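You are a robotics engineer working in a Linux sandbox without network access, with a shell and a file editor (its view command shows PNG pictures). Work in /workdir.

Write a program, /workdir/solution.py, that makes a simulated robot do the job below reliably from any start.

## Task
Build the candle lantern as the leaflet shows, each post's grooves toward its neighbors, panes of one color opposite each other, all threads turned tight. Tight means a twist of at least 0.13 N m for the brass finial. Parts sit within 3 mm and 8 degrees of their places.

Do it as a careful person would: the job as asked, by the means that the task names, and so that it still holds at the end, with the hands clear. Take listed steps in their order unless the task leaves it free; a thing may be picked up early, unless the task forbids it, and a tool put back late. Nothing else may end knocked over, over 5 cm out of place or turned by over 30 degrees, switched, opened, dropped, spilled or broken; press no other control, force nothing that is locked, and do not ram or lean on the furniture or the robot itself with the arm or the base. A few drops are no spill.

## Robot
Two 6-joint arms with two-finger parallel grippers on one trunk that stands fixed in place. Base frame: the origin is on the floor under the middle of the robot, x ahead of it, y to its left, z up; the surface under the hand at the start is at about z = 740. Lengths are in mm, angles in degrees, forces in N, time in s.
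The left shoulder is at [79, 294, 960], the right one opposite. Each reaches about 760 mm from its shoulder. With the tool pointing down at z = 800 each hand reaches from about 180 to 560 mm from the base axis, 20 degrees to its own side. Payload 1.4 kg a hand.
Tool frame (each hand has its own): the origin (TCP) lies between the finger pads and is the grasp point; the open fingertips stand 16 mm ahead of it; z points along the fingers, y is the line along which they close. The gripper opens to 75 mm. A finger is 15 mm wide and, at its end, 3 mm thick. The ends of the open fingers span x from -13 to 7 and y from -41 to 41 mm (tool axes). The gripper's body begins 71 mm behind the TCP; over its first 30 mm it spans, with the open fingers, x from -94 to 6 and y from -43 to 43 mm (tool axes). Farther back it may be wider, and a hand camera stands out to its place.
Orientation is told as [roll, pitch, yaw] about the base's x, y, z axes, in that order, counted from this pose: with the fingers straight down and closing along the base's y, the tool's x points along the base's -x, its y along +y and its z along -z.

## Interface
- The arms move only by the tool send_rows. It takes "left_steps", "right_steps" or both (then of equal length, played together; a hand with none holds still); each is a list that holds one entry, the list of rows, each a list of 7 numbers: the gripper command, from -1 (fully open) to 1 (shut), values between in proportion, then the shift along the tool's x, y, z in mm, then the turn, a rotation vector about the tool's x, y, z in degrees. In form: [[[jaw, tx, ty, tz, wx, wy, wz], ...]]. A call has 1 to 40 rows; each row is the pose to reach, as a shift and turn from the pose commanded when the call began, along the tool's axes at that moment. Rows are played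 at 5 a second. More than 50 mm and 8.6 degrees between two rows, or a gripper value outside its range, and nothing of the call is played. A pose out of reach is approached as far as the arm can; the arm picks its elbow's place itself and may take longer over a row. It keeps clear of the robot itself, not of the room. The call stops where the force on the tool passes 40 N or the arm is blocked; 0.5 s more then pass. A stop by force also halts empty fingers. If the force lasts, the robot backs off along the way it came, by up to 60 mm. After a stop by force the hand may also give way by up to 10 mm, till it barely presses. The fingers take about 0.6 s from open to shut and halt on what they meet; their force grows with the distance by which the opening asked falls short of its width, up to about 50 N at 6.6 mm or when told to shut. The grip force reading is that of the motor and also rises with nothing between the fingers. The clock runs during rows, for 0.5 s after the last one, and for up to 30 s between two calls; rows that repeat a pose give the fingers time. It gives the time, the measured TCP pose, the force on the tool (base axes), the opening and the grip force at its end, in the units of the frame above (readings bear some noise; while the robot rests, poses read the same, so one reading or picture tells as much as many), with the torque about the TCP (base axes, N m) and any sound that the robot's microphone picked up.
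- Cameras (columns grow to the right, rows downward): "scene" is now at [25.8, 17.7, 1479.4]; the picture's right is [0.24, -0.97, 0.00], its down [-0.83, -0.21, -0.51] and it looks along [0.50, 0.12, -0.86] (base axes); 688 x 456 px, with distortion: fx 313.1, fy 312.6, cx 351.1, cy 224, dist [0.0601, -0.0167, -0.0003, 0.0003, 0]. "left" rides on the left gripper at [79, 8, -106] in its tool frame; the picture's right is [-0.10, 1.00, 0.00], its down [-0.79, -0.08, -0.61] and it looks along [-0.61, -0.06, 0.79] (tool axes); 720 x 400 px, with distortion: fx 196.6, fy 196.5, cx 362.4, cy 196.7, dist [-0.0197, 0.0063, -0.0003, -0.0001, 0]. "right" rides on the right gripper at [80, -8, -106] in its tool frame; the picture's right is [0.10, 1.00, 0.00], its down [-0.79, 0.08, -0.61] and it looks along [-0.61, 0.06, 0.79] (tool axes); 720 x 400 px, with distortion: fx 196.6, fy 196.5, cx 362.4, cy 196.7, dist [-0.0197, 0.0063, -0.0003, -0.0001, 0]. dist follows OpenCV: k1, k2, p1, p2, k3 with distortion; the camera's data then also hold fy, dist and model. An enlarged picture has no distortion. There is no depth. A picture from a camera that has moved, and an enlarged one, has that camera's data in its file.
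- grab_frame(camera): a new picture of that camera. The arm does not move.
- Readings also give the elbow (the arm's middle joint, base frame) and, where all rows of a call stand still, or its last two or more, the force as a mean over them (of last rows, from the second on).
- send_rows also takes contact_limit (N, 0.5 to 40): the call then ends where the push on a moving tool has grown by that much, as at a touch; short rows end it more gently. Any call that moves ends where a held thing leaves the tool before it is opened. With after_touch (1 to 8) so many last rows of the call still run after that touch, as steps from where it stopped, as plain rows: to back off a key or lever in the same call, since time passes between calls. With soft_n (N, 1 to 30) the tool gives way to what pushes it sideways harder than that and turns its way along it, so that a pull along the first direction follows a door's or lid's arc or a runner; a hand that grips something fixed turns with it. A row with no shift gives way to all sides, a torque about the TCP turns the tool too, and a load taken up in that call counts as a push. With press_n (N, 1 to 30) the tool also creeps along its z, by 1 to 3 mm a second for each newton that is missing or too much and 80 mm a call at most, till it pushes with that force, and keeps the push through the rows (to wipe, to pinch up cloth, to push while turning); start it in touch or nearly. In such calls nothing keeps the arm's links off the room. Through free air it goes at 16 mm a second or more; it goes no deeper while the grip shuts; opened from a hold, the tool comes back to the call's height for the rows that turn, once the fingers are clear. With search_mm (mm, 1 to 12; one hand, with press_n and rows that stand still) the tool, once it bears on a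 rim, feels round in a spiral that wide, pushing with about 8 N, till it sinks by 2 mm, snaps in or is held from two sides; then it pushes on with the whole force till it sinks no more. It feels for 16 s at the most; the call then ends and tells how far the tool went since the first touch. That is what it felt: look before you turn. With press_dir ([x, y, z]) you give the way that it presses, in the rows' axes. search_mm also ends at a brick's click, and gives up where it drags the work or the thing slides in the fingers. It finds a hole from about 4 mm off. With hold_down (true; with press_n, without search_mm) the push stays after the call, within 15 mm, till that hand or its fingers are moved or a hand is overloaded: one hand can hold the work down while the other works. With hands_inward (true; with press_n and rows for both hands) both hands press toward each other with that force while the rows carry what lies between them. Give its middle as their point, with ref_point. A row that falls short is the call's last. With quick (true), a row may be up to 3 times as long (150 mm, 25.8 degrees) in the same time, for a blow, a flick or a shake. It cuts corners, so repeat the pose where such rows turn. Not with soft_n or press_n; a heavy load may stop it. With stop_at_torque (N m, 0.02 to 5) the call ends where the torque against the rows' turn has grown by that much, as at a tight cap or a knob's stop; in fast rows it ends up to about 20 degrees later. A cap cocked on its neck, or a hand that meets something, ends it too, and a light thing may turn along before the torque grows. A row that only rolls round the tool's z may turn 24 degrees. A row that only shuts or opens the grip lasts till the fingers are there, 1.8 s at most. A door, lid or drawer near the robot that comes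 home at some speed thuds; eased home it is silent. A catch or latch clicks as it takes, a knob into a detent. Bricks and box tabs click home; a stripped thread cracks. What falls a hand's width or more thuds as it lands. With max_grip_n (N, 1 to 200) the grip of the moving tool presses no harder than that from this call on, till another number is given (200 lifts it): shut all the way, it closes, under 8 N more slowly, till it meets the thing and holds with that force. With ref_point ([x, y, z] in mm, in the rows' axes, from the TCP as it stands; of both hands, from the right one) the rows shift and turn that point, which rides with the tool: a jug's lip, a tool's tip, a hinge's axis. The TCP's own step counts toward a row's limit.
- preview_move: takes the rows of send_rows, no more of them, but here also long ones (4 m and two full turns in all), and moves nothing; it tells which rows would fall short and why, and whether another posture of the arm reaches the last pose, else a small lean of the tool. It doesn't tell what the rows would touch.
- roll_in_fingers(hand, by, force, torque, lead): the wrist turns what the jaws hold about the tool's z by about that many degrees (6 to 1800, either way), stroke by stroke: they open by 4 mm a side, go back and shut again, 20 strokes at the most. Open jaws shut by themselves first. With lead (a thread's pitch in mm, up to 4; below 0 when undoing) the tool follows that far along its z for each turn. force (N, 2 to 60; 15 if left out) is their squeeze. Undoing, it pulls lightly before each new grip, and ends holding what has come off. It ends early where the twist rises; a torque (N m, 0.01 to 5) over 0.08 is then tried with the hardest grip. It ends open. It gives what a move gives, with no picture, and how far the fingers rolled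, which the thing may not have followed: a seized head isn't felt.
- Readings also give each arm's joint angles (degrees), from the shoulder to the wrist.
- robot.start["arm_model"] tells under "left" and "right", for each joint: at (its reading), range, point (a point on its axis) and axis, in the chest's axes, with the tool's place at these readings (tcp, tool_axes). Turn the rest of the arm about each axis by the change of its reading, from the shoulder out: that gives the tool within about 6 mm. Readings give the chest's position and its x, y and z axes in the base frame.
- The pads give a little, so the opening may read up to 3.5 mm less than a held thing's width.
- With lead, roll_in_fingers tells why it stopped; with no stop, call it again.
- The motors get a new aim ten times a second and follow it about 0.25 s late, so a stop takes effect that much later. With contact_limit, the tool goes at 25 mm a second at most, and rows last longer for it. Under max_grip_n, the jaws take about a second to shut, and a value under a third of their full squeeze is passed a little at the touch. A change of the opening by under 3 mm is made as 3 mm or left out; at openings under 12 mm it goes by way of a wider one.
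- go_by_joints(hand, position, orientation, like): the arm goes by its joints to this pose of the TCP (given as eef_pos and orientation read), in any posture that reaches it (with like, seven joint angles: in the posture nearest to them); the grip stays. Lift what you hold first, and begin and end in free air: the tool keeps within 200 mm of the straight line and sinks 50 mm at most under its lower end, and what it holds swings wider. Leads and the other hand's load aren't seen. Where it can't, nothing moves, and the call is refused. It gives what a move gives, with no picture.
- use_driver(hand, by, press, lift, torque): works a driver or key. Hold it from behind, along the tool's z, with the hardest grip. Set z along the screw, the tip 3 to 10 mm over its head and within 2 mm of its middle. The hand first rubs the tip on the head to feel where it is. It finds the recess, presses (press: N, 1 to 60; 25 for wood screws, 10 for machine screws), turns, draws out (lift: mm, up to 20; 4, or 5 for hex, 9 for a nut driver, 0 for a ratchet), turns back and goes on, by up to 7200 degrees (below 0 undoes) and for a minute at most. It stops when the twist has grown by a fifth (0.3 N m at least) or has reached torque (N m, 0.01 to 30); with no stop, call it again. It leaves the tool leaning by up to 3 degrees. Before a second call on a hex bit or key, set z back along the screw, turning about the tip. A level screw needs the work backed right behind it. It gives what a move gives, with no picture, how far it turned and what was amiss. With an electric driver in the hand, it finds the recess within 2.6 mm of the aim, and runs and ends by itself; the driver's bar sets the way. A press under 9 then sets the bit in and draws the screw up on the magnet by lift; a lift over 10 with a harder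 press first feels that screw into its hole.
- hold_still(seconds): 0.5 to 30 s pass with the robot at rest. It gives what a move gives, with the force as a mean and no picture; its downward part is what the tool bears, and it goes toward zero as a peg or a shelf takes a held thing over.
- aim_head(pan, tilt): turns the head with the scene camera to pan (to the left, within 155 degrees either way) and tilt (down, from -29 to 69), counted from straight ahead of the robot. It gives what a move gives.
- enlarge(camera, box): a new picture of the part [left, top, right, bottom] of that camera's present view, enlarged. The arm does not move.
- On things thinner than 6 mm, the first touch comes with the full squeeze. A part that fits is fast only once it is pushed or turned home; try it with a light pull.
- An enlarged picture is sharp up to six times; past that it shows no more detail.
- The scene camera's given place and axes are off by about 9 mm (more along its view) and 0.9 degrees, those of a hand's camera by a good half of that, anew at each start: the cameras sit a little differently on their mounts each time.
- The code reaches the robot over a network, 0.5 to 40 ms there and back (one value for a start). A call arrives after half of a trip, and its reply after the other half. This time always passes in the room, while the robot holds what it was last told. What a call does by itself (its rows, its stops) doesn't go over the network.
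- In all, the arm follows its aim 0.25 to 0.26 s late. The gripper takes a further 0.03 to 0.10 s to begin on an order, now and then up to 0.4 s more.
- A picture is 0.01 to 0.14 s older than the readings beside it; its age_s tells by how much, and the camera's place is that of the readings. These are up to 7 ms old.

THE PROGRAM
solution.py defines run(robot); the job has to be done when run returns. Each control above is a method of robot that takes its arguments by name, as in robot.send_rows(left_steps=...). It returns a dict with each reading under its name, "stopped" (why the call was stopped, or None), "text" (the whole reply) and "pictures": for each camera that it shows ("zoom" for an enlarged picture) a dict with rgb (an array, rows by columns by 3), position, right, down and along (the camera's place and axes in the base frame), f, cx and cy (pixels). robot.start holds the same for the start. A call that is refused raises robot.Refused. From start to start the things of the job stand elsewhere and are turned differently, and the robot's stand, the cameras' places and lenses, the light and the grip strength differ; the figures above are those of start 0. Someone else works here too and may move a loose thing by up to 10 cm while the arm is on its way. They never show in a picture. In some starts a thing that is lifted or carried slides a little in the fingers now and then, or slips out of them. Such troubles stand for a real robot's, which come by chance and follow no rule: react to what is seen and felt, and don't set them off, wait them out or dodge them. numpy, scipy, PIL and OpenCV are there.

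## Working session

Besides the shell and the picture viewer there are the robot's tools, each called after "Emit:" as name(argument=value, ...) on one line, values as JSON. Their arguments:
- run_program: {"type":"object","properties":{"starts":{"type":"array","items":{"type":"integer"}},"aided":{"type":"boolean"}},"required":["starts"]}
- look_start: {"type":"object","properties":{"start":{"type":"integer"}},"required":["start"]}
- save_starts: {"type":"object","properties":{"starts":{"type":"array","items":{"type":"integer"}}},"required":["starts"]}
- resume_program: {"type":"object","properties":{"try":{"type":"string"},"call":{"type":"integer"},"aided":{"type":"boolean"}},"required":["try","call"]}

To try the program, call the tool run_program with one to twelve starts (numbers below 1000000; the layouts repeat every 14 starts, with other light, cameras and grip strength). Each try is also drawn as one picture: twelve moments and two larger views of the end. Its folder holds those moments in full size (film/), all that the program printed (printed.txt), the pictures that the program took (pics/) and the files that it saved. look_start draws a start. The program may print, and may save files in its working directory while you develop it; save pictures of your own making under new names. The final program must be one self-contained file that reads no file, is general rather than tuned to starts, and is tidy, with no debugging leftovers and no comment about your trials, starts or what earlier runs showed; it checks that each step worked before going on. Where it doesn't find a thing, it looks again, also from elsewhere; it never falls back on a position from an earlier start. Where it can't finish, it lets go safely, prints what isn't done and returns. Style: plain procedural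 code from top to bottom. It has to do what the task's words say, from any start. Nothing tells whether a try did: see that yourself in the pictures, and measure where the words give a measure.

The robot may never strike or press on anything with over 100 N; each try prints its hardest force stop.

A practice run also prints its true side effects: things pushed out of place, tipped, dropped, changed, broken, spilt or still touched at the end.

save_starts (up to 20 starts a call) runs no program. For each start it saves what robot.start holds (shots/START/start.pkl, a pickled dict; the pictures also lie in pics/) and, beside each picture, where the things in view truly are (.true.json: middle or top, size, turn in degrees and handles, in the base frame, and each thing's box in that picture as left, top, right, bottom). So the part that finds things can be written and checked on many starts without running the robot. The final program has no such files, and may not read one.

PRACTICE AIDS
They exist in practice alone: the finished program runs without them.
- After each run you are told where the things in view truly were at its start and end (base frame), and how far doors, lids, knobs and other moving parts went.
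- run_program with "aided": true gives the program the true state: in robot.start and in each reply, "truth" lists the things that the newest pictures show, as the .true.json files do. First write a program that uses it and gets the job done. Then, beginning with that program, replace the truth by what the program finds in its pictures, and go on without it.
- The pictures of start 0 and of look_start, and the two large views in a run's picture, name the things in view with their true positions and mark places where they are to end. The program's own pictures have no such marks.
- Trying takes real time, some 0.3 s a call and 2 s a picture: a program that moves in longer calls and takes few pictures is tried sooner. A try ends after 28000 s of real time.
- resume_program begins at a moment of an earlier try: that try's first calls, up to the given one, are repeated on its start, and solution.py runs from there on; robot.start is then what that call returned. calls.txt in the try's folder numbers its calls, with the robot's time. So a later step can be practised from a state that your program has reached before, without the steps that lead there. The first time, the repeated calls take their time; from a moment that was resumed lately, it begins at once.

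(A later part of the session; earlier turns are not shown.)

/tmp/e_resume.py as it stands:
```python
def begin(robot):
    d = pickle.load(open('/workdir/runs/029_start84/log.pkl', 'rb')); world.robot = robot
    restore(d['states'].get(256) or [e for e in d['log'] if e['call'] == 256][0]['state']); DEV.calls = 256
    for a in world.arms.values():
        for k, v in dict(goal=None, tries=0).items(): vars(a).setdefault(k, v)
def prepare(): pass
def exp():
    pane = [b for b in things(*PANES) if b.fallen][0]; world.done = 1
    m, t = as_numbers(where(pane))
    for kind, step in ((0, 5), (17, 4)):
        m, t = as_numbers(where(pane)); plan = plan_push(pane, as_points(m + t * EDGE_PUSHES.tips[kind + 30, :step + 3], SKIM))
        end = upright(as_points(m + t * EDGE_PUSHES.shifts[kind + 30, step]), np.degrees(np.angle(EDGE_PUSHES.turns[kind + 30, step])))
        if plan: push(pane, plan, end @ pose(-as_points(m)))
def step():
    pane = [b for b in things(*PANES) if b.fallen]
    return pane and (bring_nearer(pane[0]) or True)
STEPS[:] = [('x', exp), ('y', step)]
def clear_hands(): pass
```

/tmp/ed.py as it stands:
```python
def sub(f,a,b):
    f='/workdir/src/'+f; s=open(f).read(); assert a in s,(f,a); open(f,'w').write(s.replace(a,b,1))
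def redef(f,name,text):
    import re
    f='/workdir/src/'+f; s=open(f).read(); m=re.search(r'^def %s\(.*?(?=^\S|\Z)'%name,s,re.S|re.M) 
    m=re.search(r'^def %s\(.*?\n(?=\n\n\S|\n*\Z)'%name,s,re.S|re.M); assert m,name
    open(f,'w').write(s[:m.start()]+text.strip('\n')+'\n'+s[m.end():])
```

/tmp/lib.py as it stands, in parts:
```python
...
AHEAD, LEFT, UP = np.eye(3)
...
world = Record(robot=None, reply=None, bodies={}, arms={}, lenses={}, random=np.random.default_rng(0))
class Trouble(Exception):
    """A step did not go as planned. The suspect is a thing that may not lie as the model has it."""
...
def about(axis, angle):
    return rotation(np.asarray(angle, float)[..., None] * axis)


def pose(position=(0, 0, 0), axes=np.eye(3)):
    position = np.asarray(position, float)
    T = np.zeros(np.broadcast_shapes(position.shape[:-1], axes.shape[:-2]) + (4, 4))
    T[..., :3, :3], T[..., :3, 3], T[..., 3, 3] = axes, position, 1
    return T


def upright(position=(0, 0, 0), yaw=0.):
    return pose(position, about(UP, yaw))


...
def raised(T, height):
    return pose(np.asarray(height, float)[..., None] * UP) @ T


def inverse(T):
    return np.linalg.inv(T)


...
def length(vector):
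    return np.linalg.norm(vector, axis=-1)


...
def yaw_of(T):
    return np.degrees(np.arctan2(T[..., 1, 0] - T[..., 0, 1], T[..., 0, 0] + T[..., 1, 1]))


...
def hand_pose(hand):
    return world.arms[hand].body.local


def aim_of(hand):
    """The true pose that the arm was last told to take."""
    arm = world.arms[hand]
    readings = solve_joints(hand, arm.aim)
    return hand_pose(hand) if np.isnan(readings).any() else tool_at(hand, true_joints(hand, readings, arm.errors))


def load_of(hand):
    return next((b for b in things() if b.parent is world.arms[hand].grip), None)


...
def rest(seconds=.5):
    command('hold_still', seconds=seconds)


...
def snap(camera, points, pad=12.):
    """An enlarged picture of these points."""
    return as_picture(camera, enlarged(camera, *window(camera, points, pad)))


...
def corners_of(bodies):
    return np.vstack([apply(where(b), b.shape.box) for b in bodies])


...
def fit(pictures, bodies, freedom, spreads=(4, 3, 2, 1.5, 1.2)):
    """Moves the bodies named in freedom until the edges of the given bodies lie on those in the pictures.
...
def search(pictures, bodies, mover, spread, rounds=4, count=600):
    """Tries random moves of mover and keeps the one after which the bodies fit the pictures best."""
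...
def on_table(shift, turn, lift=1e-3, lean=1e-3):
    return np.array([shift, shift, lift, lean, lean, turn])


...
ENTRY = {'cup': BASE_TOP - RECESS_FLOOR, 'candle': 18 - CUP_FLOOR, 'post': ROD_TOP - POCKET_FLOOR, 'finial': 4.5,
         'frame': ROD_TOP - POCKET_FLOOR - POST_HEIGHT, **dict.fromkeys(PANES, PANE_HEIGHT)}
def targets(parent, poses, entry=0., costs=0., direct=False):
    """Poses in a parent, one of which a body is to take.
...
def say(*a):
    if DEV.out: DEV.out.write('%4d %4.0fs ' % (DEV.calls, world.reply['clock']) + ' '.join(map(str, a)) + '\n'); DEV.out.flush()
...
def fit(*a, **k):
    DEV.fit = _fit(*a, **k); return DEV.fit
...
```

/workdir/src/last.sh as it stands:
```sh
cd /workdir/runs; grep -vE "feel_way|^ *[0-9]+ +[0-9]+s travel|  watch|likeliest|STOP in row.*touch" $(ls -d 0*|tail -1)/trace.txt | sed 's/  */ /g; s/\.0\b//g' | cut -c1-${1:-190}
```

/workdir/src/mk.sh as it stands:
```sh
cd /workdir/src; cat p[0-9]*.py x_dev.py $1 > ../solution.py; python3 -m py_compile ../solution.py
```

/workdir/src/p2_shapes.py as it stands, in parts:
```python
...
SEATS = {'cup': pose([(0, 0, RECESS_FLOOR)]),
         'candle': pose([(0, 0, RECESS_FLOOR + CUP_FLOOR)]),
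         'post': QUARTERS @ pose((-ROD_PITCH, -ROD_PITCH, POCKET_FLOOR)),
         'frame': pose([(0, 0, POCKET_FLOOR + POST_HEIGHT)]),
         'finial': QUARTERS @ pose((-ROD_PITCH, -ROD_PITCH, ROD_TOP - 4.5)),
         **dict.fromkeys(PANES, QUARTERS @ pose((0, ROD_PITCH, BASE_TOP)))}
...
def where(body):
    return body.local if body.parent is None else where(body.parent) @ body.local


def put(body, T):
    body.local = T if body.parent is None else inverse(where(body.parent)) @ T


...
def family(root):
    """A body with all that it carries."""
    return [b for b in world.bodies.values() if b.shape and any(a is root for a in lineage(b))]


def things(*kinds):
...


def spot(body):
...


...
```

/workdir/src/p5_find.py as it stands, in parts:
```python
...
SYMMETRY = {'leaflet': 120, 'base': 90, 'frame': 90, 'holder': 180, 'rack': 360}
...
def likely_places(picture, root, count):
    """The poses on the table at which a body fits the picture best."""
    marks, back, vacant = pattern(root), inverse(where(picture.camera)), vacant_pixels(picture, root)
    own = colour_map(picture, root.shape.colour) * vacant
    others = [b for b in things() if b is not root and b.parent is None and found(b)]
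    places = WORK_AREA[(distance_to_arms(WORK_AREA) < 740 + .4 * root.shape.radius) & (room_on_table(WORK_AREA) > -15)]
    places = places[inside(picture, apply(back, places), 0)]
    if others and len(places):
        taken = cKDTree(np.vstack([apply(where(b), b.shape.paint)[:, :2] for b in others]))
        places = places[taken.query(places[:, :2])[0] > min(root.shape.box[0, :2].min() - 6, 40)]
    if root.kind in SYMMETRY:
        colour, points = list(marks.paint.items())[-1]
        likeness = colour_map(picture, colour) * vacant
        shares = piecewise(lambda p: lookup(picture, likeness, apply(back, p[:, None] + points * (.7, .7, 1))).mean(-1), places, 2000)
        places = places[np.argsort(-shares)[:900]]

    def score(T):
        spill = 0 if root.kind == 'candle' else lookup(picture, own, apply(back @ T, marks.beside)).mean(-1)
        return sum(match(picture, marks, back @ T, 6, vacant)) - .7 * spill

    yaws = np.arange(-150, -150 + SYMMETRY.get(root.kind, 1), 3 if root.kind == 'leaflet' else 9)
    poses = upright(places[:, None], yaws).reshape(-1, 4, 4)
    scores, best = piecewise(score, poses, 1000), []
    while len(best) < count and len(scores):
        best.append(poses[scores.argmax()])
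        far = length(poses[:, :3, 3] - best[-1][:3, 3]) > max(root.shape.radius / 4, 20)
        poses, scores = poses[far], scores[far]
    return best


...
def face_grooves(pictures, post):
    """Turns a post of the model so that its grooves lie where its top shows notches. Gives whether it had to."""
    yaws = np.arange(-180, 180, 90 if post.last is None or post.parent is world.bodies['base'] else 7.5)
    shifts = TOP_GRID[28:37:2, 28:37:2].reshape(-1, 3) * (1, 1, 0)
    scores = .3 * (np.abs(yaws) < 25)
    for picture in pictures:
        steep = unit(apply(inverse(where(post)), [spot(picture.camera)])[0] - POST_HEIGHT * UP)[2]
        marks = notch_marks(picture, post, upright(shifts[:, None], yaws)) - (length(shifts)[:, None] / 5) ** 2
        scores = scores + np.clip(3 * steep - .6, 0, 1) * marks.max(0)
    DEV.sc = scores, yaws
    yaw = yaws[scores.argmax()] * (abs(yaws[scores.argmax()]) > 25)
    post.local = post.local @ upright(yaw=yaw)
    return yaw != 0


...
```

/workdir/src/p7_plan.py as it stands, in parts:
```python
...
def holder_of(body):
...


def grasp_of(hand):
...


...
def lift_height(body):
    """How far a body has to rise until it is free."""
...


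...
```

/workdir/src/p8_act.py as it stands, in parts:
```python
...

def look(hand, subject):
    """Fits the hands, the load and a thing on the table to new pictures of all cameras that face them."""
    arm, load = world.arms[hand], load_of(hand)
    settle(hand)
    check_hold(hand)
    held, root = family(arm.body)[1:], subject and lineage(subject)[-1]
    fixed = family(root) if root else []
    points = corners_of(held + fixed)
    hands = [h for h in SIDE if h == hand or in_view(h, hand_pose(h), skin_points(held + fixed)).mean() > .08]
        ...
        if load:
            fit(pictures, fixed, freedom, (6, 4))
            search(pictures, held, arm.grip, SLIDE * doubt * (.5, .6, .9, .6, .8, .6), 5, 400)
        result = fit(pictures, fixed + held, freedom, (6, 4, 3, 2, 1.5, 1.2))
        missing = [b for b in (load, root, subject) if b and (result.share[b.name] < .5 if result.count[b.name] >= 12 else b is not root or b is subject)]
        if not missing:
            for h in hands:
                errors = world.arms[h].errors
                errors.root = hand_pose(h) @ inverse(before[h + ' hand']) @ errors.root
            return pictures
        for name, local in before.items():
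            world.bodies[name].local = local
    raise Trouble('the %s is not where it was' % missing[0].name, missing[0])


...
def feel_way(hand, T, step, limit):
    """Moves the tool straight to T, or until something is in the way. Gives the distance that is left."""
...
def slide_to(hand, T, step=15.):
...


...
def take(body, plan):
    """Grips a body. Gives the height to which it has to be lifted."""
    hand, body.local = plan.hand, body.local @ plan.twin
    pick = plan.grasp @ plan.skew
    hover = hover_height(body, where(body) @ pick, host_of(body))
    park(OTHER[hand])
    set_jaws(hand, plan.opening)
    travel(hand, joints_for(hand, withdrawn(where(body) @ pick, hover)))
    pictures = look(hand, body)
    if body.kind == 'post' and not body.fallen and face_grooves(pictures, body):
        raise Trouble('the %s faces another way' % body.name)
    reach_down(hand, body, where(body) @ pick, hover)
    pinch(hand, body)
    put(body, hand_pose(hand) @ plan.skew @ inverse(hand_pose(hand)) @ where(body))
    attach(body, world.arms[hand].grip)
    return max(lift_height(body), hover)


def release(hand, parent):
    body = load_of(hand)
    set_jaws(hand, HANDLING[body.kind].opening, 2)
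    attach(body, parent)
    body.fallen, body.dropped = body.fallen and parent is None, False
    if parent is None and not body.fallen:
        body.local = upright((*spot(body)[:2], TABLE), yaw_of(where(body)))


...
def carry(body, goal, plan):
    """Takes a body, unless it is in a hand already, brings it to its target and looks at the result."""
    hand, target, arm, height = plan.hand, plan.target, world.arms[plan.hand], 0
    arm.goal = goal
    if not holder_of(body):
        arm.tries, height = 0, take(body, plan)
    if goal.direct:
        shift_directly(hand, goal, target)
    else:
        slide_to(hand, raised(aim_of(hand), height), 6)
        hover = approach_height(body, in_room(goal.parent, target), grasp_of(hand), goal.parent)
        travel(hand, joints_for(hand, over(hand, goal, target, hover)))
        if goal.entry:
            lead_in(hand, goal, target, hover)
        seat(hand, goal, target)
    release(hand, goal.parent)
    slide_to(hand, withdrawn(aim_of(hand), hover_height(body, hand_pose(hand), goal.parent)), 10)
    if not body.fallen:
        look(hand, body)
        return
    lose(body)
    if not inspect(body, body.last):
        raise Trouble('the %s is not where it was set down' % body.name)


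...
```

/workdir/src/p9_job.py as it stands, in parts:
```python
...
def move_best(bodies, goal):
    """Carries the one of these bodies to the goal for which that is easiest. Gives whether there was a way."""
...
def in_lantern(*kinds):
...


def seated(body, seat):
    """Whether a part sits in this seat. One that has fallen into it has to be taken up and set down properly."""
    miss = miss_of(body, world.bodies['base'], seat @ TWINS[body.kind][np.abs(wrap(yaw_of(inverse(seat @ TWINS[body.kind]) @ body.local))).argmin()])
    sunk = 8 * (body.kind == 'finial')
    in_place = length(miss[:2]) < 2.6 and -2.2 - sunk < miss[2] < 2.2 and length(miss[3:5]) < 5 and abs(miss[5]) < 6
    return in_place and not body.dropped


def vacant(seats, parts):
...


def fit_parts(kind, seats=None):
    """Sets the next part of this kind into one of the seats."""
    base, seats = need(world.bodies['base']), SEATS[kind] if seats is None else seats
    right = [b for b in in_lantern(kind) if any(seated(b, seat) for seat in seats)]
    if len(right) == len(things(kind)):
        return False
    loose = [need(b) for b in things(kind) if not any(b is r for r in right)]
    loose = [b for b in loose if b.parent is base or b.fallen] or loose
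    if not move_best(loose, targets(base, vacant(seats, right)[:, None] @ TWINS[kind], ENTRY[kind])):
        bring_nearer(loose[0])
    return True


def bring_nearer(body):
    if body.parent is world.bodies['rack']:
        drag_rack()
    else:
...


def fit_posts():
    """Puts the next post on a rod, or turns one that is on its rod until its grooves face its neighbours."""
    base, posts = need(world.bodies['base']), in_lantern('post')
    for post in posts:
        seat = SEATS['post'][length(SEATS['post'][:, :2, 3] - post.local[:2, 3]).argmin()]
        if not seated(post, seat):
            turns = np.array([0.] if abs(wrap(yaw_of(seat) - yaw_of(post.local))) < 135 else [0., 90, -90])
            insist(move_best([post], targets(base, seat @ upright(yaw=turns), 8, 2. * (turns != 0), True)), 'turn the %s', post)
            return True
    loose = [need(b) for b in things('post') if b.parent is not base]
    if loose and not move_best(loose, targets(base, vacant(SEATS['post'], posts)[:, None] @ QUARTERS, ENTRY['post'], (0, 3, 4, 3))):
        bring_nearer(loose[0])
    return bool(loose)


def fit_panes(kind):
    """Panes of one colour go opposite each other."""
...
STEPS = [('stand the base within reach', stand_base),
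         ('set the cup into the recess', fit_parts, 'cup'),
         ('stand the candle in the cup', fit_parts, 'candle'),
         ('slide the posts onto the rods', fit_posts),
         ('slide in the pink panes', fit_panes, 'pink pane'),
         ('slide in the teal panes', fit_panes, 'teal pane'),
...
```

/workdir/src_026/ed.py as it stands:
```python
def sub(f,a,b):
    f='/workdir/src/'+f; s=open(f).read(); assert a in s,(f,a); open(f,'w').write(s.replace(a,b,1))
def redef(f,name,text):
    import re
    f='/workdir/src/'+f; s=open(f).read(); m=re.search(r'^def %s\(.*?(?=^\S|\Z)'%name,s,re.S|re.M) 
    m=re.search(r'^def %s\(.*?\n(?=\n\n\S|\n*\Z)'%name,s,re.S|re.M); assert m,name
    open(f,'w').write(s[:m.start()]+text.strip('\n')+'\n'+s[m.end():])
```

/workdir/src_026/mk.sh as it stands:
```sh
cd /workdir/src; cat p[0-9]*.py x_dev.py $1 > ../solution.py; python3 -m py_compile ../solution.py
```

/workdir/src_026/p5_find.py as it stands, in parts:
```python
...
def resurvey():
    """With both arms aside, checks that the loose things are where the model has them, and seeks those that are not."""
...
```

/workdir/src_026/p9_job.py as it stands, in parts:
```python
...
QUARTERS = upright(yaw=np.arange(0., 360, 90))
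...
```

```bash
cd /workdir/src; python3 - <<'E'
from ed import *
sub('p5_find.py',"    DEV.sc = scores, yaws\n","")
sub('p5_find.py',"""    yaws = np.arange(-150, -150 + SYMMETRY.get(root.kind, 1), 3 if root.kind == 'leaflet' else 9)
""","""    span = 360 if root.kind == 'base' and len(family(root)) > 3 else SYMMETRY.get(root.kind, 1)
    yaws = np.arange(-150, span - 150, 3 if root.kind == 'leaflet' else 9)
""")
sub('p8_act.py',"""                errors.root = hand_pose(h) @ inverse(before[h + ' hand']) @ errors.root
            return pictures
""","""                errors.root = hand_pose(h) @ inverse(before[h + ' hand']) @ errors.root
            for post in [b for b in (load, subject) if b and b.kind == 'post' and not b.fallen]:
                sound_height(pictures, post)
            return pictures
""")
sub('p8_act.py',"def look(hand, subject):",'''def sound_height(pictures, post):
    """The long edges of a post fit at any height, so this tries whether its ends lie lower."""
    start, tries = where(post), [(0, post.local)]
    for drop in (0, 5, 10, 15):
        put(post, raised(start, -drop))
        support = fit(pictures, [post], {post.name: on_table(.3, .3, 2, .2)}, (3, 2, 1.2)).support[2]
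        tries.append((support, post.local) if drop else (support + .25, tries[0][1]))
    post.local = max(tries, key=lambda pair: pair[0])[1]


def look(hand, subject):''')
sub('p8_act.py',"start, tries = where(post), [(0, post.local)]","start, local, tries = where(post), post.local, []")
sub('p8_act.py',"(support + .25, tries[0][1])","(support + .25, local)")
sub('p8_act.py',"if body.kind == 'post' and not body.fallen and face_grooves","if body.kind == 'post' and body.last is not None and not body.fallen and face_grooves")
sub('p8_act.py',"def release(hand, parent):",'''def draw_out(hand, stand, height=40):
    """Sets the load upright and draws it out of the rack or the holder. If that comes along, both are set back."""
    load, place = load_of(hand), stand.local
    start = upright(spot(load), yaw_of(where(load))) @ grasp_of(hand)
    slide_to(hand, start, 3)
    slide_to(hand, raised(start, height), 6)
    rest()
    pictures, scores = [snap(camera, corners_of([stand]), 20) for camera in (hand, 'scene')], []
    for lift in (0, height):
        stand.local = raised(place, lift)
        scores.append(search(pictures, [stand], stand, on_table(2, 1, 1 + lift / 10, .2 + lift / 12), 5))
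    stand.local = place
    say('draw_out', scores)
    if scores[1] > scores[0] + .05:
        if feel_way(hand, start, 3, 5) < 6:
            release(hand, stand)
        raise Trouble('the %s came along with the %s' % (stand.name, load.name))


def release(hand, parent):''')
sub('p8_act.py',"""    hand, target, arm, height = plan.hand, plan.target, world.arms[plan.hand], 0
    arm.goal = goal
    if not holder_of(body):
        arm.tries, height = 0, take(body, plan)
""","""    hand, target, arm, stand = plan.hand, plan.target, world.arms[plan.hand], body.parent
    arm.goal, level = goal, 0
    if not holder_of(body):
        arm.tries, level = 0, take(body, plan)
    if stand and stand.kind in ('rack', 'holder'):
        draw_out(hand, stand)
""")
sub('p8_act.py',"slide_to(hand, raised(aim_of(hand), height), 6)","slide_to(hand, raised(aim_of(hand), max(level - aim_of(hand)[2, 3], 0)), 6)")
sub('p8_act.py','''    """Grips a body. Gives the height to which it has to be lifted."""''','''    """Grips a body. Gives the level to which the hand has to rise with it."""''')
sub('p8_act.py',"    return max(lift_height(body), hover)","    return aim_of(hand)[2, 3] + max(lift_height(body), hover)")
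sub('p9_job.py',"""        bring_nearer(loose[0])
    return bool(loose)


def fit_panes""","""        bring_nearer(loose[0])
    if not loose:
        resurvey()
    return not all(post.parent is base and any(seated(post, seat) for seat in SEATS['post']) for post in things('post')) or bool(loose)


def fit_panes""")
E
grep -n "take(" p*.py; cat rs.sh; cat e_pane4.py; cat p7_plan.py
```

```text
p8_act.py:111:def take(body, plan):
p8_act.py:235:        arm.tries, level = 0, take(body, plan)
# rs.sh run start call [exp.py] : build a solution.py that resumes from a logged state
cat > /tmp/e_resume.py <<P
def begin(robot):
    d = pickle.load(open('/workdir/runs/$(printf %03d $1)_start$2/log.pkl', 'rb')); world.robot = robot
    restore(d['states'].get($3) or [e for e in d['log'] if e['call'] == $3][0]['state']); DEV.calls = $3
    for a in world.arms.values():
        for k, v in dict(goal=None, tries=0).items(): vars(a).setdefault(k, v)
def prepare(): pass
P
[ -n "$4" ] && cat $4 >> /tmp/e_resume.py
sh mk.sh /tmp/e_resume.py
def exp():
    pane = [b for b in things(*PANES) if b.fallen][0]; world.done = 1
    m, t = as_numbers(where(pane))
    for kind, step in ((0, 5), (17, 4)):
        m, t = as_numbers(where(pane)); plan = plan_push(pane, as_points(m + t * EDGE_PUSHES.tips[kind + 30, :step + 3], SKIM))
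        end = upright(as_points(m + t * EDGE_PUSHES.shifts[kind + 30, step]), np.degrees(np.angle(EDGE_PUSHES.turns[kind + 30, step])))
        if plan: push(pane, plan, end @ pose(-as_points(m)))
def step():
    pane = [b for b in things(*PANES) if b.fallen]
    return pane and (bring_nearer(pane[0]) or True)
STEPS[:] = [('x', exp), ('y', step)]
def clear_hands(): pass
# ---------------------------------------------------------------- planning a grip

def pinches(points, yaws, tilts, low):
    """Poses of the tool in a body's frame that pinch it at these points, with the fingertips no lower than low."""
    grasps = []
    for point in points:
        for tilt in tilts:
            slant = np.radians(abs(tilt))
            depth = np.clip(16 - (point[2] - low - 5.5 * np.sin(slant)) / np.cos(slant), 3, 14)
            grasps.append(tool(point, np.asarray(yaws, float), tilt) @ pose((0, 0, -depth)))
    return np.concatenate(grasps)


def four_ways(grasps):
    return np.concatenate([upright(yaw=yaw) @ grasps for yaw in range(0, 360, 90)])


def handling(grasps, width, opening, force, tilt):
    return Record(grasps=grasps, width=width, opening=opening, force=force, tilt=tilt)


ALL_ROUND = np.arange(0, 360, 15.)
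HANDLING = {
    'base': handling(four_ways(pinches([(ROD_PITCH, ROD_PITCH, 118)], (135, -45), range(-20, 50, 10), 0)), 4.5, 30, 200, 15),
    'rack': handling(pinches([(x, y, 21) for x in (-46, 0, 46) for y in SLOTS], (0, 180), (*range(-10, 55, 10), 55), 11), 24, 38, 200, 30),
    'cup': handling(pinches([(0, 0, 13)], ALL_ROUND, range(0, 55, 5), 6.5), 49.6, 64, 20, 20),
    'candle': handling(pinches([(0, 0, 54)], ALL_ROUND, range(0, 65, 10), 0), 40, 56, 20, 20),
    'post': handling(pinches([(0, 0, POST_HEIGHT - 13)], (0, 90, 180, 270), range(-15, 70, 5), 0), 20, 34, 35, 20),
    'frame': handling(four_ways(pinches([(x, 54, 7) for x in (-15, 0, 15)], (0, 180), range(-10, 55, 10), 2), ), 32, 48, 45, 10),
    'finial': handling(pinches([(0, 0, 7.5)], ALL_ROUND, range(0, 55, 5), 2), 21.4, 38, 20, 15),
}
for kind in PANES:
    HANDLING[kind] = handling(pinches([(x, 0, PANE_HEIGHT - 12) for x in (-18, 0, 18)], (0, 180), range(-30, 65, 5), 0), 5, 24, 35, 15)


def grips_all_round(points, yaws, tilts):
    """Poses of the tool in a body's frame that pinch it at these points, with the ends of the fingers or deeper."""
    return np.concatenate([tool(point, yaw, np.asarray(tilts, float)) @ pose((0, 0, -depth))
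                           for point in points for yaw in yaws for depth in (8, 12)])


def righting(grasps, twins, leans):
    """How a fallen part may be gripped, which turns of it look alike, and at which leans it may be set down."""
    return Record(grasps=grasps, twins=np.array(twins), leans=np.array(leans, float))


ANY_TURN = upright(yaw=ALL_ROUND)
RIGHTING = {
    'cup': righting(grips_all_round([(0, 0, 8), (0, 0, 11)], [0], range(-180, 180, 5)), ANY_TURN, (20, 40, 90)),
    'candle': righting(grips_all_round([(0, 0, z) for z in (20, 34, 52)], [0], range(-180, 180, 10)), ANY_TURN, (12, 90)),
    'finial': righting(grips_all_round([(0, 0, 6), (0, 0, 8.5)], [0], range(-180, 180, 5)), ANY_TURN, (15, 30, 90)),
    'post': righting(grips_all_round([(0, 0, z) for z in (70, 90, 110)], range(0, 360, 90), range(-100, 101, 10)), [pose(), FLIPS['post']], (90,)),
    'frame': righting(grips_all_round([(x, 54, 5) for x in (-20, 0, 20)], (0, 180), range(-60, 61, 10)), [*QUARTERS, *QUARTERS @ FLIPS['frame']], (20,)),
}
for kind in PANES:
    RIGHTING[kind] = righting(pinches([(x, 0, PANE_HEIGHT - z) for z in (12, 4) for x in range(-32, 33, 16)], (0, 180), range(-60, 71, 10), 0),
                              [pose(), FLIPS[kind]], ())
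ENTRY = {'cup': BASE_TOP - RECESS_FLOOR, 'candle': 18 - CUP_FLOOR, 'post': ROD_TOP - POCKET_FLOOR, 'finial': 4.5,
         'frame': ROD_TOP - POCKET_FLOOR - POST_HEIGHT, **dict.fromkeys(PANES, PANE_HEIGHT)}


def targets(parent, poses, entry=0., costs=0., direct=False):
    """Poses in a parent, one of which a body is to take.

    It has to be lowered the last entry mm. Direct: it is not carried there, but lifted by entry and moved straight.
    """
    poses = np.asarray(poses)
    return Record(parent=parent, poses=poses.reshape(-1, 4, 4), entry=entry, costs=(np.zeros(poses.shape[:-2]) + costs).ravel(), direct=direct)


def in_room(parent, local):
    return local if parent is None else where(parent) @ local


def holder_of(body):
    return next((hand for hand in SIDE if load_of(hand) is body), None)


def grasp_of(hand):
    return inverse(where(load_of(hand))) @ hand_pose(hand)


def host_of(body):
    """What a body sits in, or the base if it has fallen on that."""
    base = world.bodies['base']
    on_base = body.fallen and np.abs(middle_of(body.kind, inverse(where(base)) @ where(body))[:2]).max() < 70
    return base if on_base else body.parent


def top_of(parent):
    return corners_of(family(lineage(parent)[-1]))[:, 2].max() if parent else TABLE


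def hover_height(body, T, parent):
    """How far over the grasp T the open hand is clear of a body and of what it stands in."""
    own = 20 if body.fallen else body.shape.box[:, 2].max() - HANDLING[body.kind].grasps[:, 2, 3].min()
    return np.maximum(top_of(parent) - T[..., 2, 3], own) + 30


def approach_height(body, T, grasp, parent):
    """How far over its place T a carried body, and the open hand after it, are clear of all that belongs to the parent."""
    return np.maximum(top_of(parent) - T[..., 2, 3] + 14, hover_height(body, T @ grasp, parent))


def lift_height(body):
    """How far a body has to rise until it is free."""
    own, others = skin_points([body]), skin_points(standing_but(family(body)))
    near = others[cKDTree(own[:, :2]).query(others[:, :2], distance_upper_bound=9)[0] < 9]
    return max(near[:, 2].max(initial=0) - own[:, 2].min() + 12, 36)


def withdrawn(T, distance):
    """The tool moved back from T as nearly upward as the fingers allow, which is square to the line on which they close."""
    slope = T[..., 2, 1:2]
    return pose(np.asarray(distance, float)[..., None] * unit(UP - slope * T[..., :3, 1] - slope ** 2 * T[..., :3, 2])) @ T


def column(T, height):
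    """Poses on the tool's way from T back by this distance."""
    return withdrawn(T[..., None, :, :], np.asarray(height, float)[..., None] * np.array([0, .1, .25, .45, .7, 1]))


def strain(hand, paths):
    """A cost for paths that come near the arm's limits, infinite beyond them."""
    least = slack(hand, joints_for(hand, paths)).min(-1)
    return np.where(least > 4, (np.maximum(24 - least, 0) / 12) ** 2, np.inf)


def over_table(mover, T):
    return (T[..., 2, :3] @ mover.corners.T).min(-1) + T[..., 2, 3] > TABLE + 1


def choose(body, goal):
    """The best hand, grasp and target for a body; None if there is no way.

    A fallen part that is hard to get at may be taken with the fingers barely open, or askew.
    """
    if lies_flat(body):
        return None
    how = HANDLING[body.kind]
    plan = best_grip(body, goal, how.opening, 0)
    if body.fallen and not holder_of(body):
        plan = plan or best_grip(body, goal, how.width + 9, 0)
        for skew in (1, 1.5, 2):
            plan = plan or best_grip(body, goal, how.opening, skew)
    return plan


def best_grip(body, goal, opening, skew):
    held, how, start = holder_of(body), HANDLING[body.kind], where(body)
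    ends, best = in_room(goal.parent, goal.poses), None
    twins, grasps = pose()[None], grasp_of(held)[None] if held else how.grasps
    if body.fallen and not held:
        twins, grasps = RIGHTING[body.kind].twins, RIGHTING[body.kind].grasps
    skews = from_six(world.random.uniform(-skew, skew, (len(twins), len(grasps), 6)) * (0, 2, 0, 12, 0, 15))
    picks, lift = start @ twins[:, None] @ grasps @ skews, 0 if goal.direct else lift_height(body)
    hovers = hover_height(body, picks, None if held else host_of(body))

    def drop_paths(grasp, ends):
        if not goal.direct:
            return column(ends @ grasp, approach_height(body, ends, grasp, goal.parent))
        ways = start @ from_six(to_six(inverse(start) @ ends)[:, None] * np.linspace(0, 1, 7)[:, None])
        return np.concatenate([column(ends @ grasp, hover_height(body, ends @ grasp, goal.parent)), raised(ways, goal.entry) @ grasp], 1)

    for hand in [held] if held else SIDE:
        mover, known = hand_bulk(hand, opening), {}
        before, after = surroundings(hand, [], []), surroundings(hand, family(body), [])

        def tightness(path, around):
            key = (path[[0, -1]].round(2) + 0.).tobytes()
            if key not in known:
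                gap = clearance(hand, joints_for(hand, path), mover, around, 12).min()
                known[key] = (12 - gap) ** 2 / 40 if gap > 1 else np.inf
            return known[key]

        pick_costs = np.abs(180 - lean_of(picks) - how.tilt) / 40 + (body.kind in PANES) * np.maximum(grasps[:, 2, 3] - 110, 0) / 8
        if not held:
            free, skin = over_table(mover, picks), thin(hand_shape(SIDE[hand], round(opening)).skin, 150)
            free[free] = piecewise(lambda T: before.tree.query(apply(T, skin), distance_upper_bound=3)[0].min(-1), picks[free], 500) > 2
            paths = np.concatenate([column(picks[free], hovers[free]), raised(picks[free], np.maximum(hovers[free], lift))[:, None]], 1)
            pick_costs[free] += strain(hand, paths)
            pick_costs[~free] = np.inf
        drop_costs = np.full((len(grasps), len(ends)), np.inf)
        for g in np.flatnonzero(np.isfinite(pick_costs).any(0)):
            free = over_table(mover, ends @ grasps[g])
            if free.any():
                drop_costs[g, free] = strain(hand, drop_paths(grasps[g], ends[free])) + goal.costs[free]
        least = pick_costs + drop_costs.min(1, initial=np.inf)
        for t, g in zip(*np.unravel_index(np.argsort(least, axis=None), least.shape)):
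            if least[t, g] >= (best.cost if best else np.inf) or len(known) > 1500:
                break
            pick_cost = pick_costs[t, g] + (0 if held else tightness(column(picks[t, g], hovers[t, g]), before))
            for k in np.argsort(drop_costs[g])[:60 if held else 16]:
                limit = best.cost if best else np.inf
                if pick_cost + drop_costs[g, k] >= limit:
                    break
                cost = pick_cost + drop_costs[g, k] + tightness(drop_paths(grasps[g], ends[[k]])[0], after)
                if cost < limit:
                    best = Record(hand=hand, twin=twins[t], grasp=grasps[g], skew=skews[t, g], opening=opening,
                                  target=goal.poses[k], cost=cost)
    return best
```

```bash
cd /workdir/src; python3 - <<'E'
from ed import *
sub('p9_job.py',"""    if loose and not move_best(loose, targets(base, vacant(SEATS['post'], posts)[:, None] @ QUARTERS, ENTRY['post'], (0, 3, 4, 3))):
        bring_nearer(loose[0])
    if not loose:
        resurvey()
    return not all(post.parent is base and any(seated(post, seat) for seat in SEATS['post']) for post in things('post')) or bool(loose)
""","""    if not loose:
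        resurvey()
        return len(in_place('post', SEATS['post'])) < 4
    if not move_best(loose, targets(base, vacant(SEATS['post'], posts)[:, None] @ QUARTERS, ENTRY['post'], (0, 3, 4, 3))):
        bring_nearer(loose[0])
    return True
""")
sub('p9_job.py',"    right = [b for b in in_lantern(kind) if any(seated(b, seat) for seat in seats)]\n","    right = in_place(kind, seats)\n")
sub('p9_job.py',"""    in_place = length(miss[:2]) < 2.6 and -2.2 - sunk < miss[2] < 2.2 and length(miss[3:5]) < 5 and abs(miss[5]) < 6
    return in_place and not body.dropped
""","""    near = length(miss[:2]) < 2.6 and -2.2 - sunk < miss[2] < 2.2 and length(miss[3:5]) < 5 and abs(miss[5]) < 6
    return near and not body.dropped


def in_place(kind, seats):
    return [b for b in in_lantern(kind) if any(seated(b, seat) for seat in seats)]
""")
E
cat > e_rack.py <<'E'
STEPS[:] = [('x', fit_panes, 'teal pane')]
_slide = slide_to; DEV.skip = 1
def slide_to(hand, T, step=15.):
    if step == 3 and DEV.skip: DEV.skip = 0; DEV.keep = aim_of(hand); return
    if step == 6 and getattr(DEV, 'keep', None) is not None: T, DEV.keep = raised(DEV.keep, 40), None
    _slide(hand, T, step)
def clear_hands(): pass
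DEV.last_call = 900
E
sh rs.sh 45 85 713 e_rack.py
```

```text
(no output)
```

Emit:
resume_program(try="045_start85", call=713)

```text
start 85: the program ran to its end; ended at 998 s after 54 calls; force stops 0; side effects: none; picture: runs/046_start85/film.png
truly, at the start (base frame, mm): lantern base middle [401.0, 233.0, 820.0], turned -101.0 degrees; grooved post middle [513.0, 48.0, 814.0], turned -91.0 degrees; grooved post middle [513.0, -2.0, 814.0], turned -91.0 degrees; grooved post middle [512.0, -52.0, 814.0], turned -91.0 degrees; grooved post middle [512.0, -102.0, 814.0], turned -91.0 degrees; candle cup middle [355.0, 416.0, 749.0], turned 167.0 degrees; pillar candle middle [551.0, 306.0, 774.0], turned -147.0 degrees; pink pane middle [436.0, 419.0, 808.0], turned -77.0 degrees; teal pane middle [524.0, 440.0, 808.0], turned -77.0 degrees; pink pane middle [485.0, 430.0, 808.0], turned -77.0 degrees; teal pane middle [572.0, 451.0, 808.0], turned -77.0 degrees; top frame middle [297.0, 17.0, 745.0], turned 29.0 degrees; brass finial middle [219.0, 195.0, 752.0], turned -147.0 degrees; brass finial middle [548.0, 149.0, 752.0], turned 161.0 degrees; brass finial middle [365.0, -193.0, 752.0], turned -101.0 degrees; post holder middle [512.0, -27.0, 756.0], turned -91.0 degrees
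truly, at the end (base frame, mm): lantern base middle [304.0, -12.0, 820.0], turned 179.0 degrees; grooved post middle [255.0, 39.0, 818.0], turned -91.0 degrees; grooved post middle [354.0, -63.0, 818.0], turned 87.0 degrees; grooved post middle [253.0, -62.0, 818.0], turned -3.0 degrees; grooved post middle [355.0, 37.0, 818.0], turned 179.0 degrees; candle cup middle [305.0, -12.0, 765.0], turned 92.0 degrees; pink pane middle [254.0, -11.0, 820.0], turned 90.0 degrees; teal pane middle [305.0, 38.0, 820.0], turned 179.0 degrees; pink pane middle [355.0, -13.0, 820.0], turned 89.0 degrees; teal pane middle [303.0, -62.0, 820.0], turned 180.0 degrees; top frame middle [483.0, -329.0, 745.0], turned -145.0 degrees; brass finial middle [580.0, -179.0, 752.0], turned -103.0 degrees; brass finial middle [219.0, 195.0, 752.0], turned -147.0 degrees; brass finial middle [548.0, 149.0, 752.0], turned 161.0 degrees; brass finial middle [365.0, -193.0, 752.0], turned -101.0 degrees; post holder middle [512.0, -27.0, 756.0], turned -91.0 degrees
```

```bash
cd /workdir/src; sh last.sh 170 | head -60
```

```text
 713 944s persist fit_panes 
 713 944s carry pane 3 left tilt 55 cost 2 to [ 0. 50. 20. 0. 0. 0.] real 747
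 718 948s look l n2 rack 0.88/553 pane 3 0.82/186 drift 0.5/0 off 1.1 at [-1.1 67.4 8. -4.7 0. -0.2]
 723 955s take width 4.1
 727 958s draw_out [np.float64(1.4129349980637147), np.float64(0.7213794722012012)]
 735 972s look l n3 pane 3 0.86/201 base 0.93/106 drift 0.6/0 off 0.3 slide [ -1.4 -0.3 -1.2 0.6 -125.7 0.3] miss [ 2.4 0.5 153.7 -0.4 -0.9 -0.3]
 741 976s look l n3 pane 3 0.86/200 base 0.95/88 drift 0.9/0.1 off 0.4 slide [ -0.4 -0.1 -0.1 0.3 -125.4 0.2] miss [ -0.1 -1.2 123.8 -0.1 -0.1 -0.3]
 747 979s look l n3 pane 3 0.85/200 base 0.97/91 drift 0.7/0.3 off 0.4 slide [ 0. 0.1 0. 0.1 -125.3 0.2] miss [ -0.1 -1.4 123.7 -0. -0. -0.4]
 753 982s look l n3 pane 3 0.84/200 base 0.95/88 drift 0.7/0.3 off 0.4 slide [ 0.2 0. 0.2 0.1 -125.4 0.3] miss [ 0. -0.8 123. -0. -0.2 -0.3]
 759 987s look l n3 pane 3 0.86/207 base 0.95/83 drift 0.8/0.4 off 0.5 slide [ -0.6 -0. 0.1 0.1 -125.4 0.3] miss [ -0.7 -0.3 112.4 0. 0. 0.2]
 761 994s STOP None ["left hand out of reach, approached as far as the arm can: row 8 (row 8: the arm would meet the robot's body; short by 3 mm and 0 degrees)"] [-0.7 -0
 767 998s look l n3 base 0.84/135 pane 3 0.90/69 drift 0.8/0.3 off 1 at [-0.5 49.7 21.2 0. 0. -0.1]
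 767 998s END real 814 cpu 5 MB 252
```

```bash
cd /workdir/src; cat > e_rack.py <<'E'
STEPS[:] = [('x', fit_panes, 'teal pane')]
_slide = slide_to; DEV.skip = 1
def slide_to(hand, T, step=15.):
    if step == 3 and DEV.skip: DEV.skip = 0; DEV.keep = where(load_of(hand)) @ pose(axes=about(AHEAD, -1.5 * np.sign(where(load_of(hand))[:3, 1] @ (spot(load_of(hand)) - spot(world.bodies['rack']))))) @ grasp_of(hand); T = DEV.keep
    elif step == 6 and getattr(DEV, 'keep', None) is not None: T, DEV.keep = raised(DEV.keep, 40), None
    _slide(hand, T, step)
def clear_hands(): pass
DEV.last_call = 900
E
sh rs.sh 45 85 713 e_rack.py
```

```text
(no output)
```

Emit:
resume_program(try="045_start85", call=713)

```text
start 85: the program ran to its end; ended at 1027 s after 78 calls; force stops 0; side effects: none; picture: runs/047_start85/film.png
truly, at the start (base frame, mm): lantern base middle [401.0, 233.0, 820.0], turned -101.0 degrees; grooved post middle [513.0, 48.0, 814.0], turned -91.0 degrees; grooved post middle [513.0, -2.0, 814.0], turned -91.0 degrees; grooved post middle [512.0, -52.0, 814.0], turned -91.0 degrees; grooved post middle [512.0, -102.0, 814.0], turned -91.0 degrees; candle cup middle [355.0, 416.0, 749.0], turned 167.0 degrees; pillar candle middle [551.0, 306.0, 774.0], turned -147.0 degrees; pink pane middle [436.0, 419.0, 808.0], turned -77.0 degrees; teal pane middle [524.0, 440.0, 808.0], turned -77.0 degrees; pink pane middle [485.0, 430.0, 808.0], turned -77.0 degrees; teal pane middle [572.0, 451.0, 808.0], turned -77.0 degrees; top frame middle [297.0, 17.0, 745.0], turned 29.0 degrees; brass finial middle [219.0, 195.0, 752.0], turned -147.0 degrees; brass finial middle [548.0, 149.0, 752.0], turned 161.0 degrees; brass finial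 middle [365.0, -193.0, 752.0], turned -101.0 degrees; post holder middle [512.0, -27.0, 756.0], turned -91.0 degrees
truly, at the end (base frame, mm): lantern base middle [304.0, -12.0, 820.0], turned 179.0 degrees; grooved post middle [255.0, 39.0, 818.0], turned -91.0 degrees; grooved post middle [354.0, -63.0, 818.0], turned 87.0 degrees; grooved post middle [253.0, -61.0, 818.0], turned -2.0 degrees; grooved post middle [355.0, 37.0, 818.0], turned 179.0 degrees; candle cup middle [305.0, -12.0, 765.0], turned 92.0 degrees; pillar candle middle [305.0, -12.0, 794.0], turned 158.0 degrees; pink pane middle [254.0, -11.0, 820.0], turned 90.0 degrees; teal pane middle [305.0, 38.0, 820.0], turned 179.0 degrees; pink pane middle [355.0, -13.0, 820.0], turned 89.0 degrees; teal pane middle [303.0, -62.0, 820.0], turned 180.0 degrees; top frame middle [483.0, -329.0, 745.0], turned -145.0 degrees; brass finial middle [580.0, -179.0, 752.0], turned -103.0 degrees; brass finial middle [219.0, 195.0, 752.0], turned -147.0 degrees; brass finial middle [548.0, 149.0, 752.0], turned 161.0 degrees; brass finial middle [365.0, -193.0, 752.0], turned -101.0 degrees
Trying again: the rack came along with the pane 3
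```

```bash
cd /workdir/src; sh last.sh 150 | head -40
```

```text
 713 944s persist fit_panes 
 713 944s carry pane 3 left tilt 55 cost 2 to [ 0. 50. 20. 0. 0. 0.] real 0
 718 948s look l n2 rack 0.88/553 pane 3 0.85/186 drift 0.4/0.1 off 1.2 at [-1.1 67.4 8. -4.7 0. -0.2]
 723 955s take width 4.1
 728 959s draw_out [np.float64(0.9877598949517902), np.float64(1.1869495293787304)]
 730 964s carry TROUBLE the rack came along with the pane 3
 730 964s regroup None 
 742 972s carry pane 3 left tilt 40 cost 1 to [ 0. 50. 20. 0. 0. 0.] real 35
 747 980s look l n2 rack 0.89/1036 pane 3 0.74/248 drift 0.5/0.1 off 1.4 at [-5.4 68.1 7.4 0.4 -0.2 -0.1]
 752 987s take width 4.1
 757 990s draw_out [np.float64(1.441783580713678), np.float64(0.8538716418093707)]
 765 1003s look l n3 pane 3 0.79/314 base 0.90/198 drift 0.9/0.1 off 1.2 slide [ 5.3 -2.2 4. 0.7 -141.7 -0.8] miss [ -3.2 1.5 144.9 -0.6 1.2 -0.5]
 771 1007s look l n3 pane 3 0.73/310 base 0.93/193 drift 1.4/0.2 off 1 slide [ 0.7 -0.2 -0.7 -0. -141.6 -0.3] miss [ -1.3 0.1 122.1 -0.3 0.6 -0. ]
 777 1010s look l n3 pane 3 0.78/315 base 0.91/202 drift 1.2/0.2 off 0.4 slide [ 0.3 0. -0.4 -0. -141.8 -0.3] miss [ -1. -0. 124.4 -0.3 0.2 -0. ]
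 783 1015s look l n3 pane 3 0.80/304 base 0.90/197 drift 0.7/0.2 off 0.4 slide [ -0.1 0. 0.2 -0.1 -142.1 -0.5] miss [ -0.1 -0.3 110.3 -0.4 -0.5 0. ]
 791 1027s look l n3 base 0.89/273 pane 3 0.93/118 drift 1/0.1 off 0.4 at [ 0.2 49.7 19.9 0.1 0.3 0. ]
 791 1027s END real 112 cpu 7 MB 292
```

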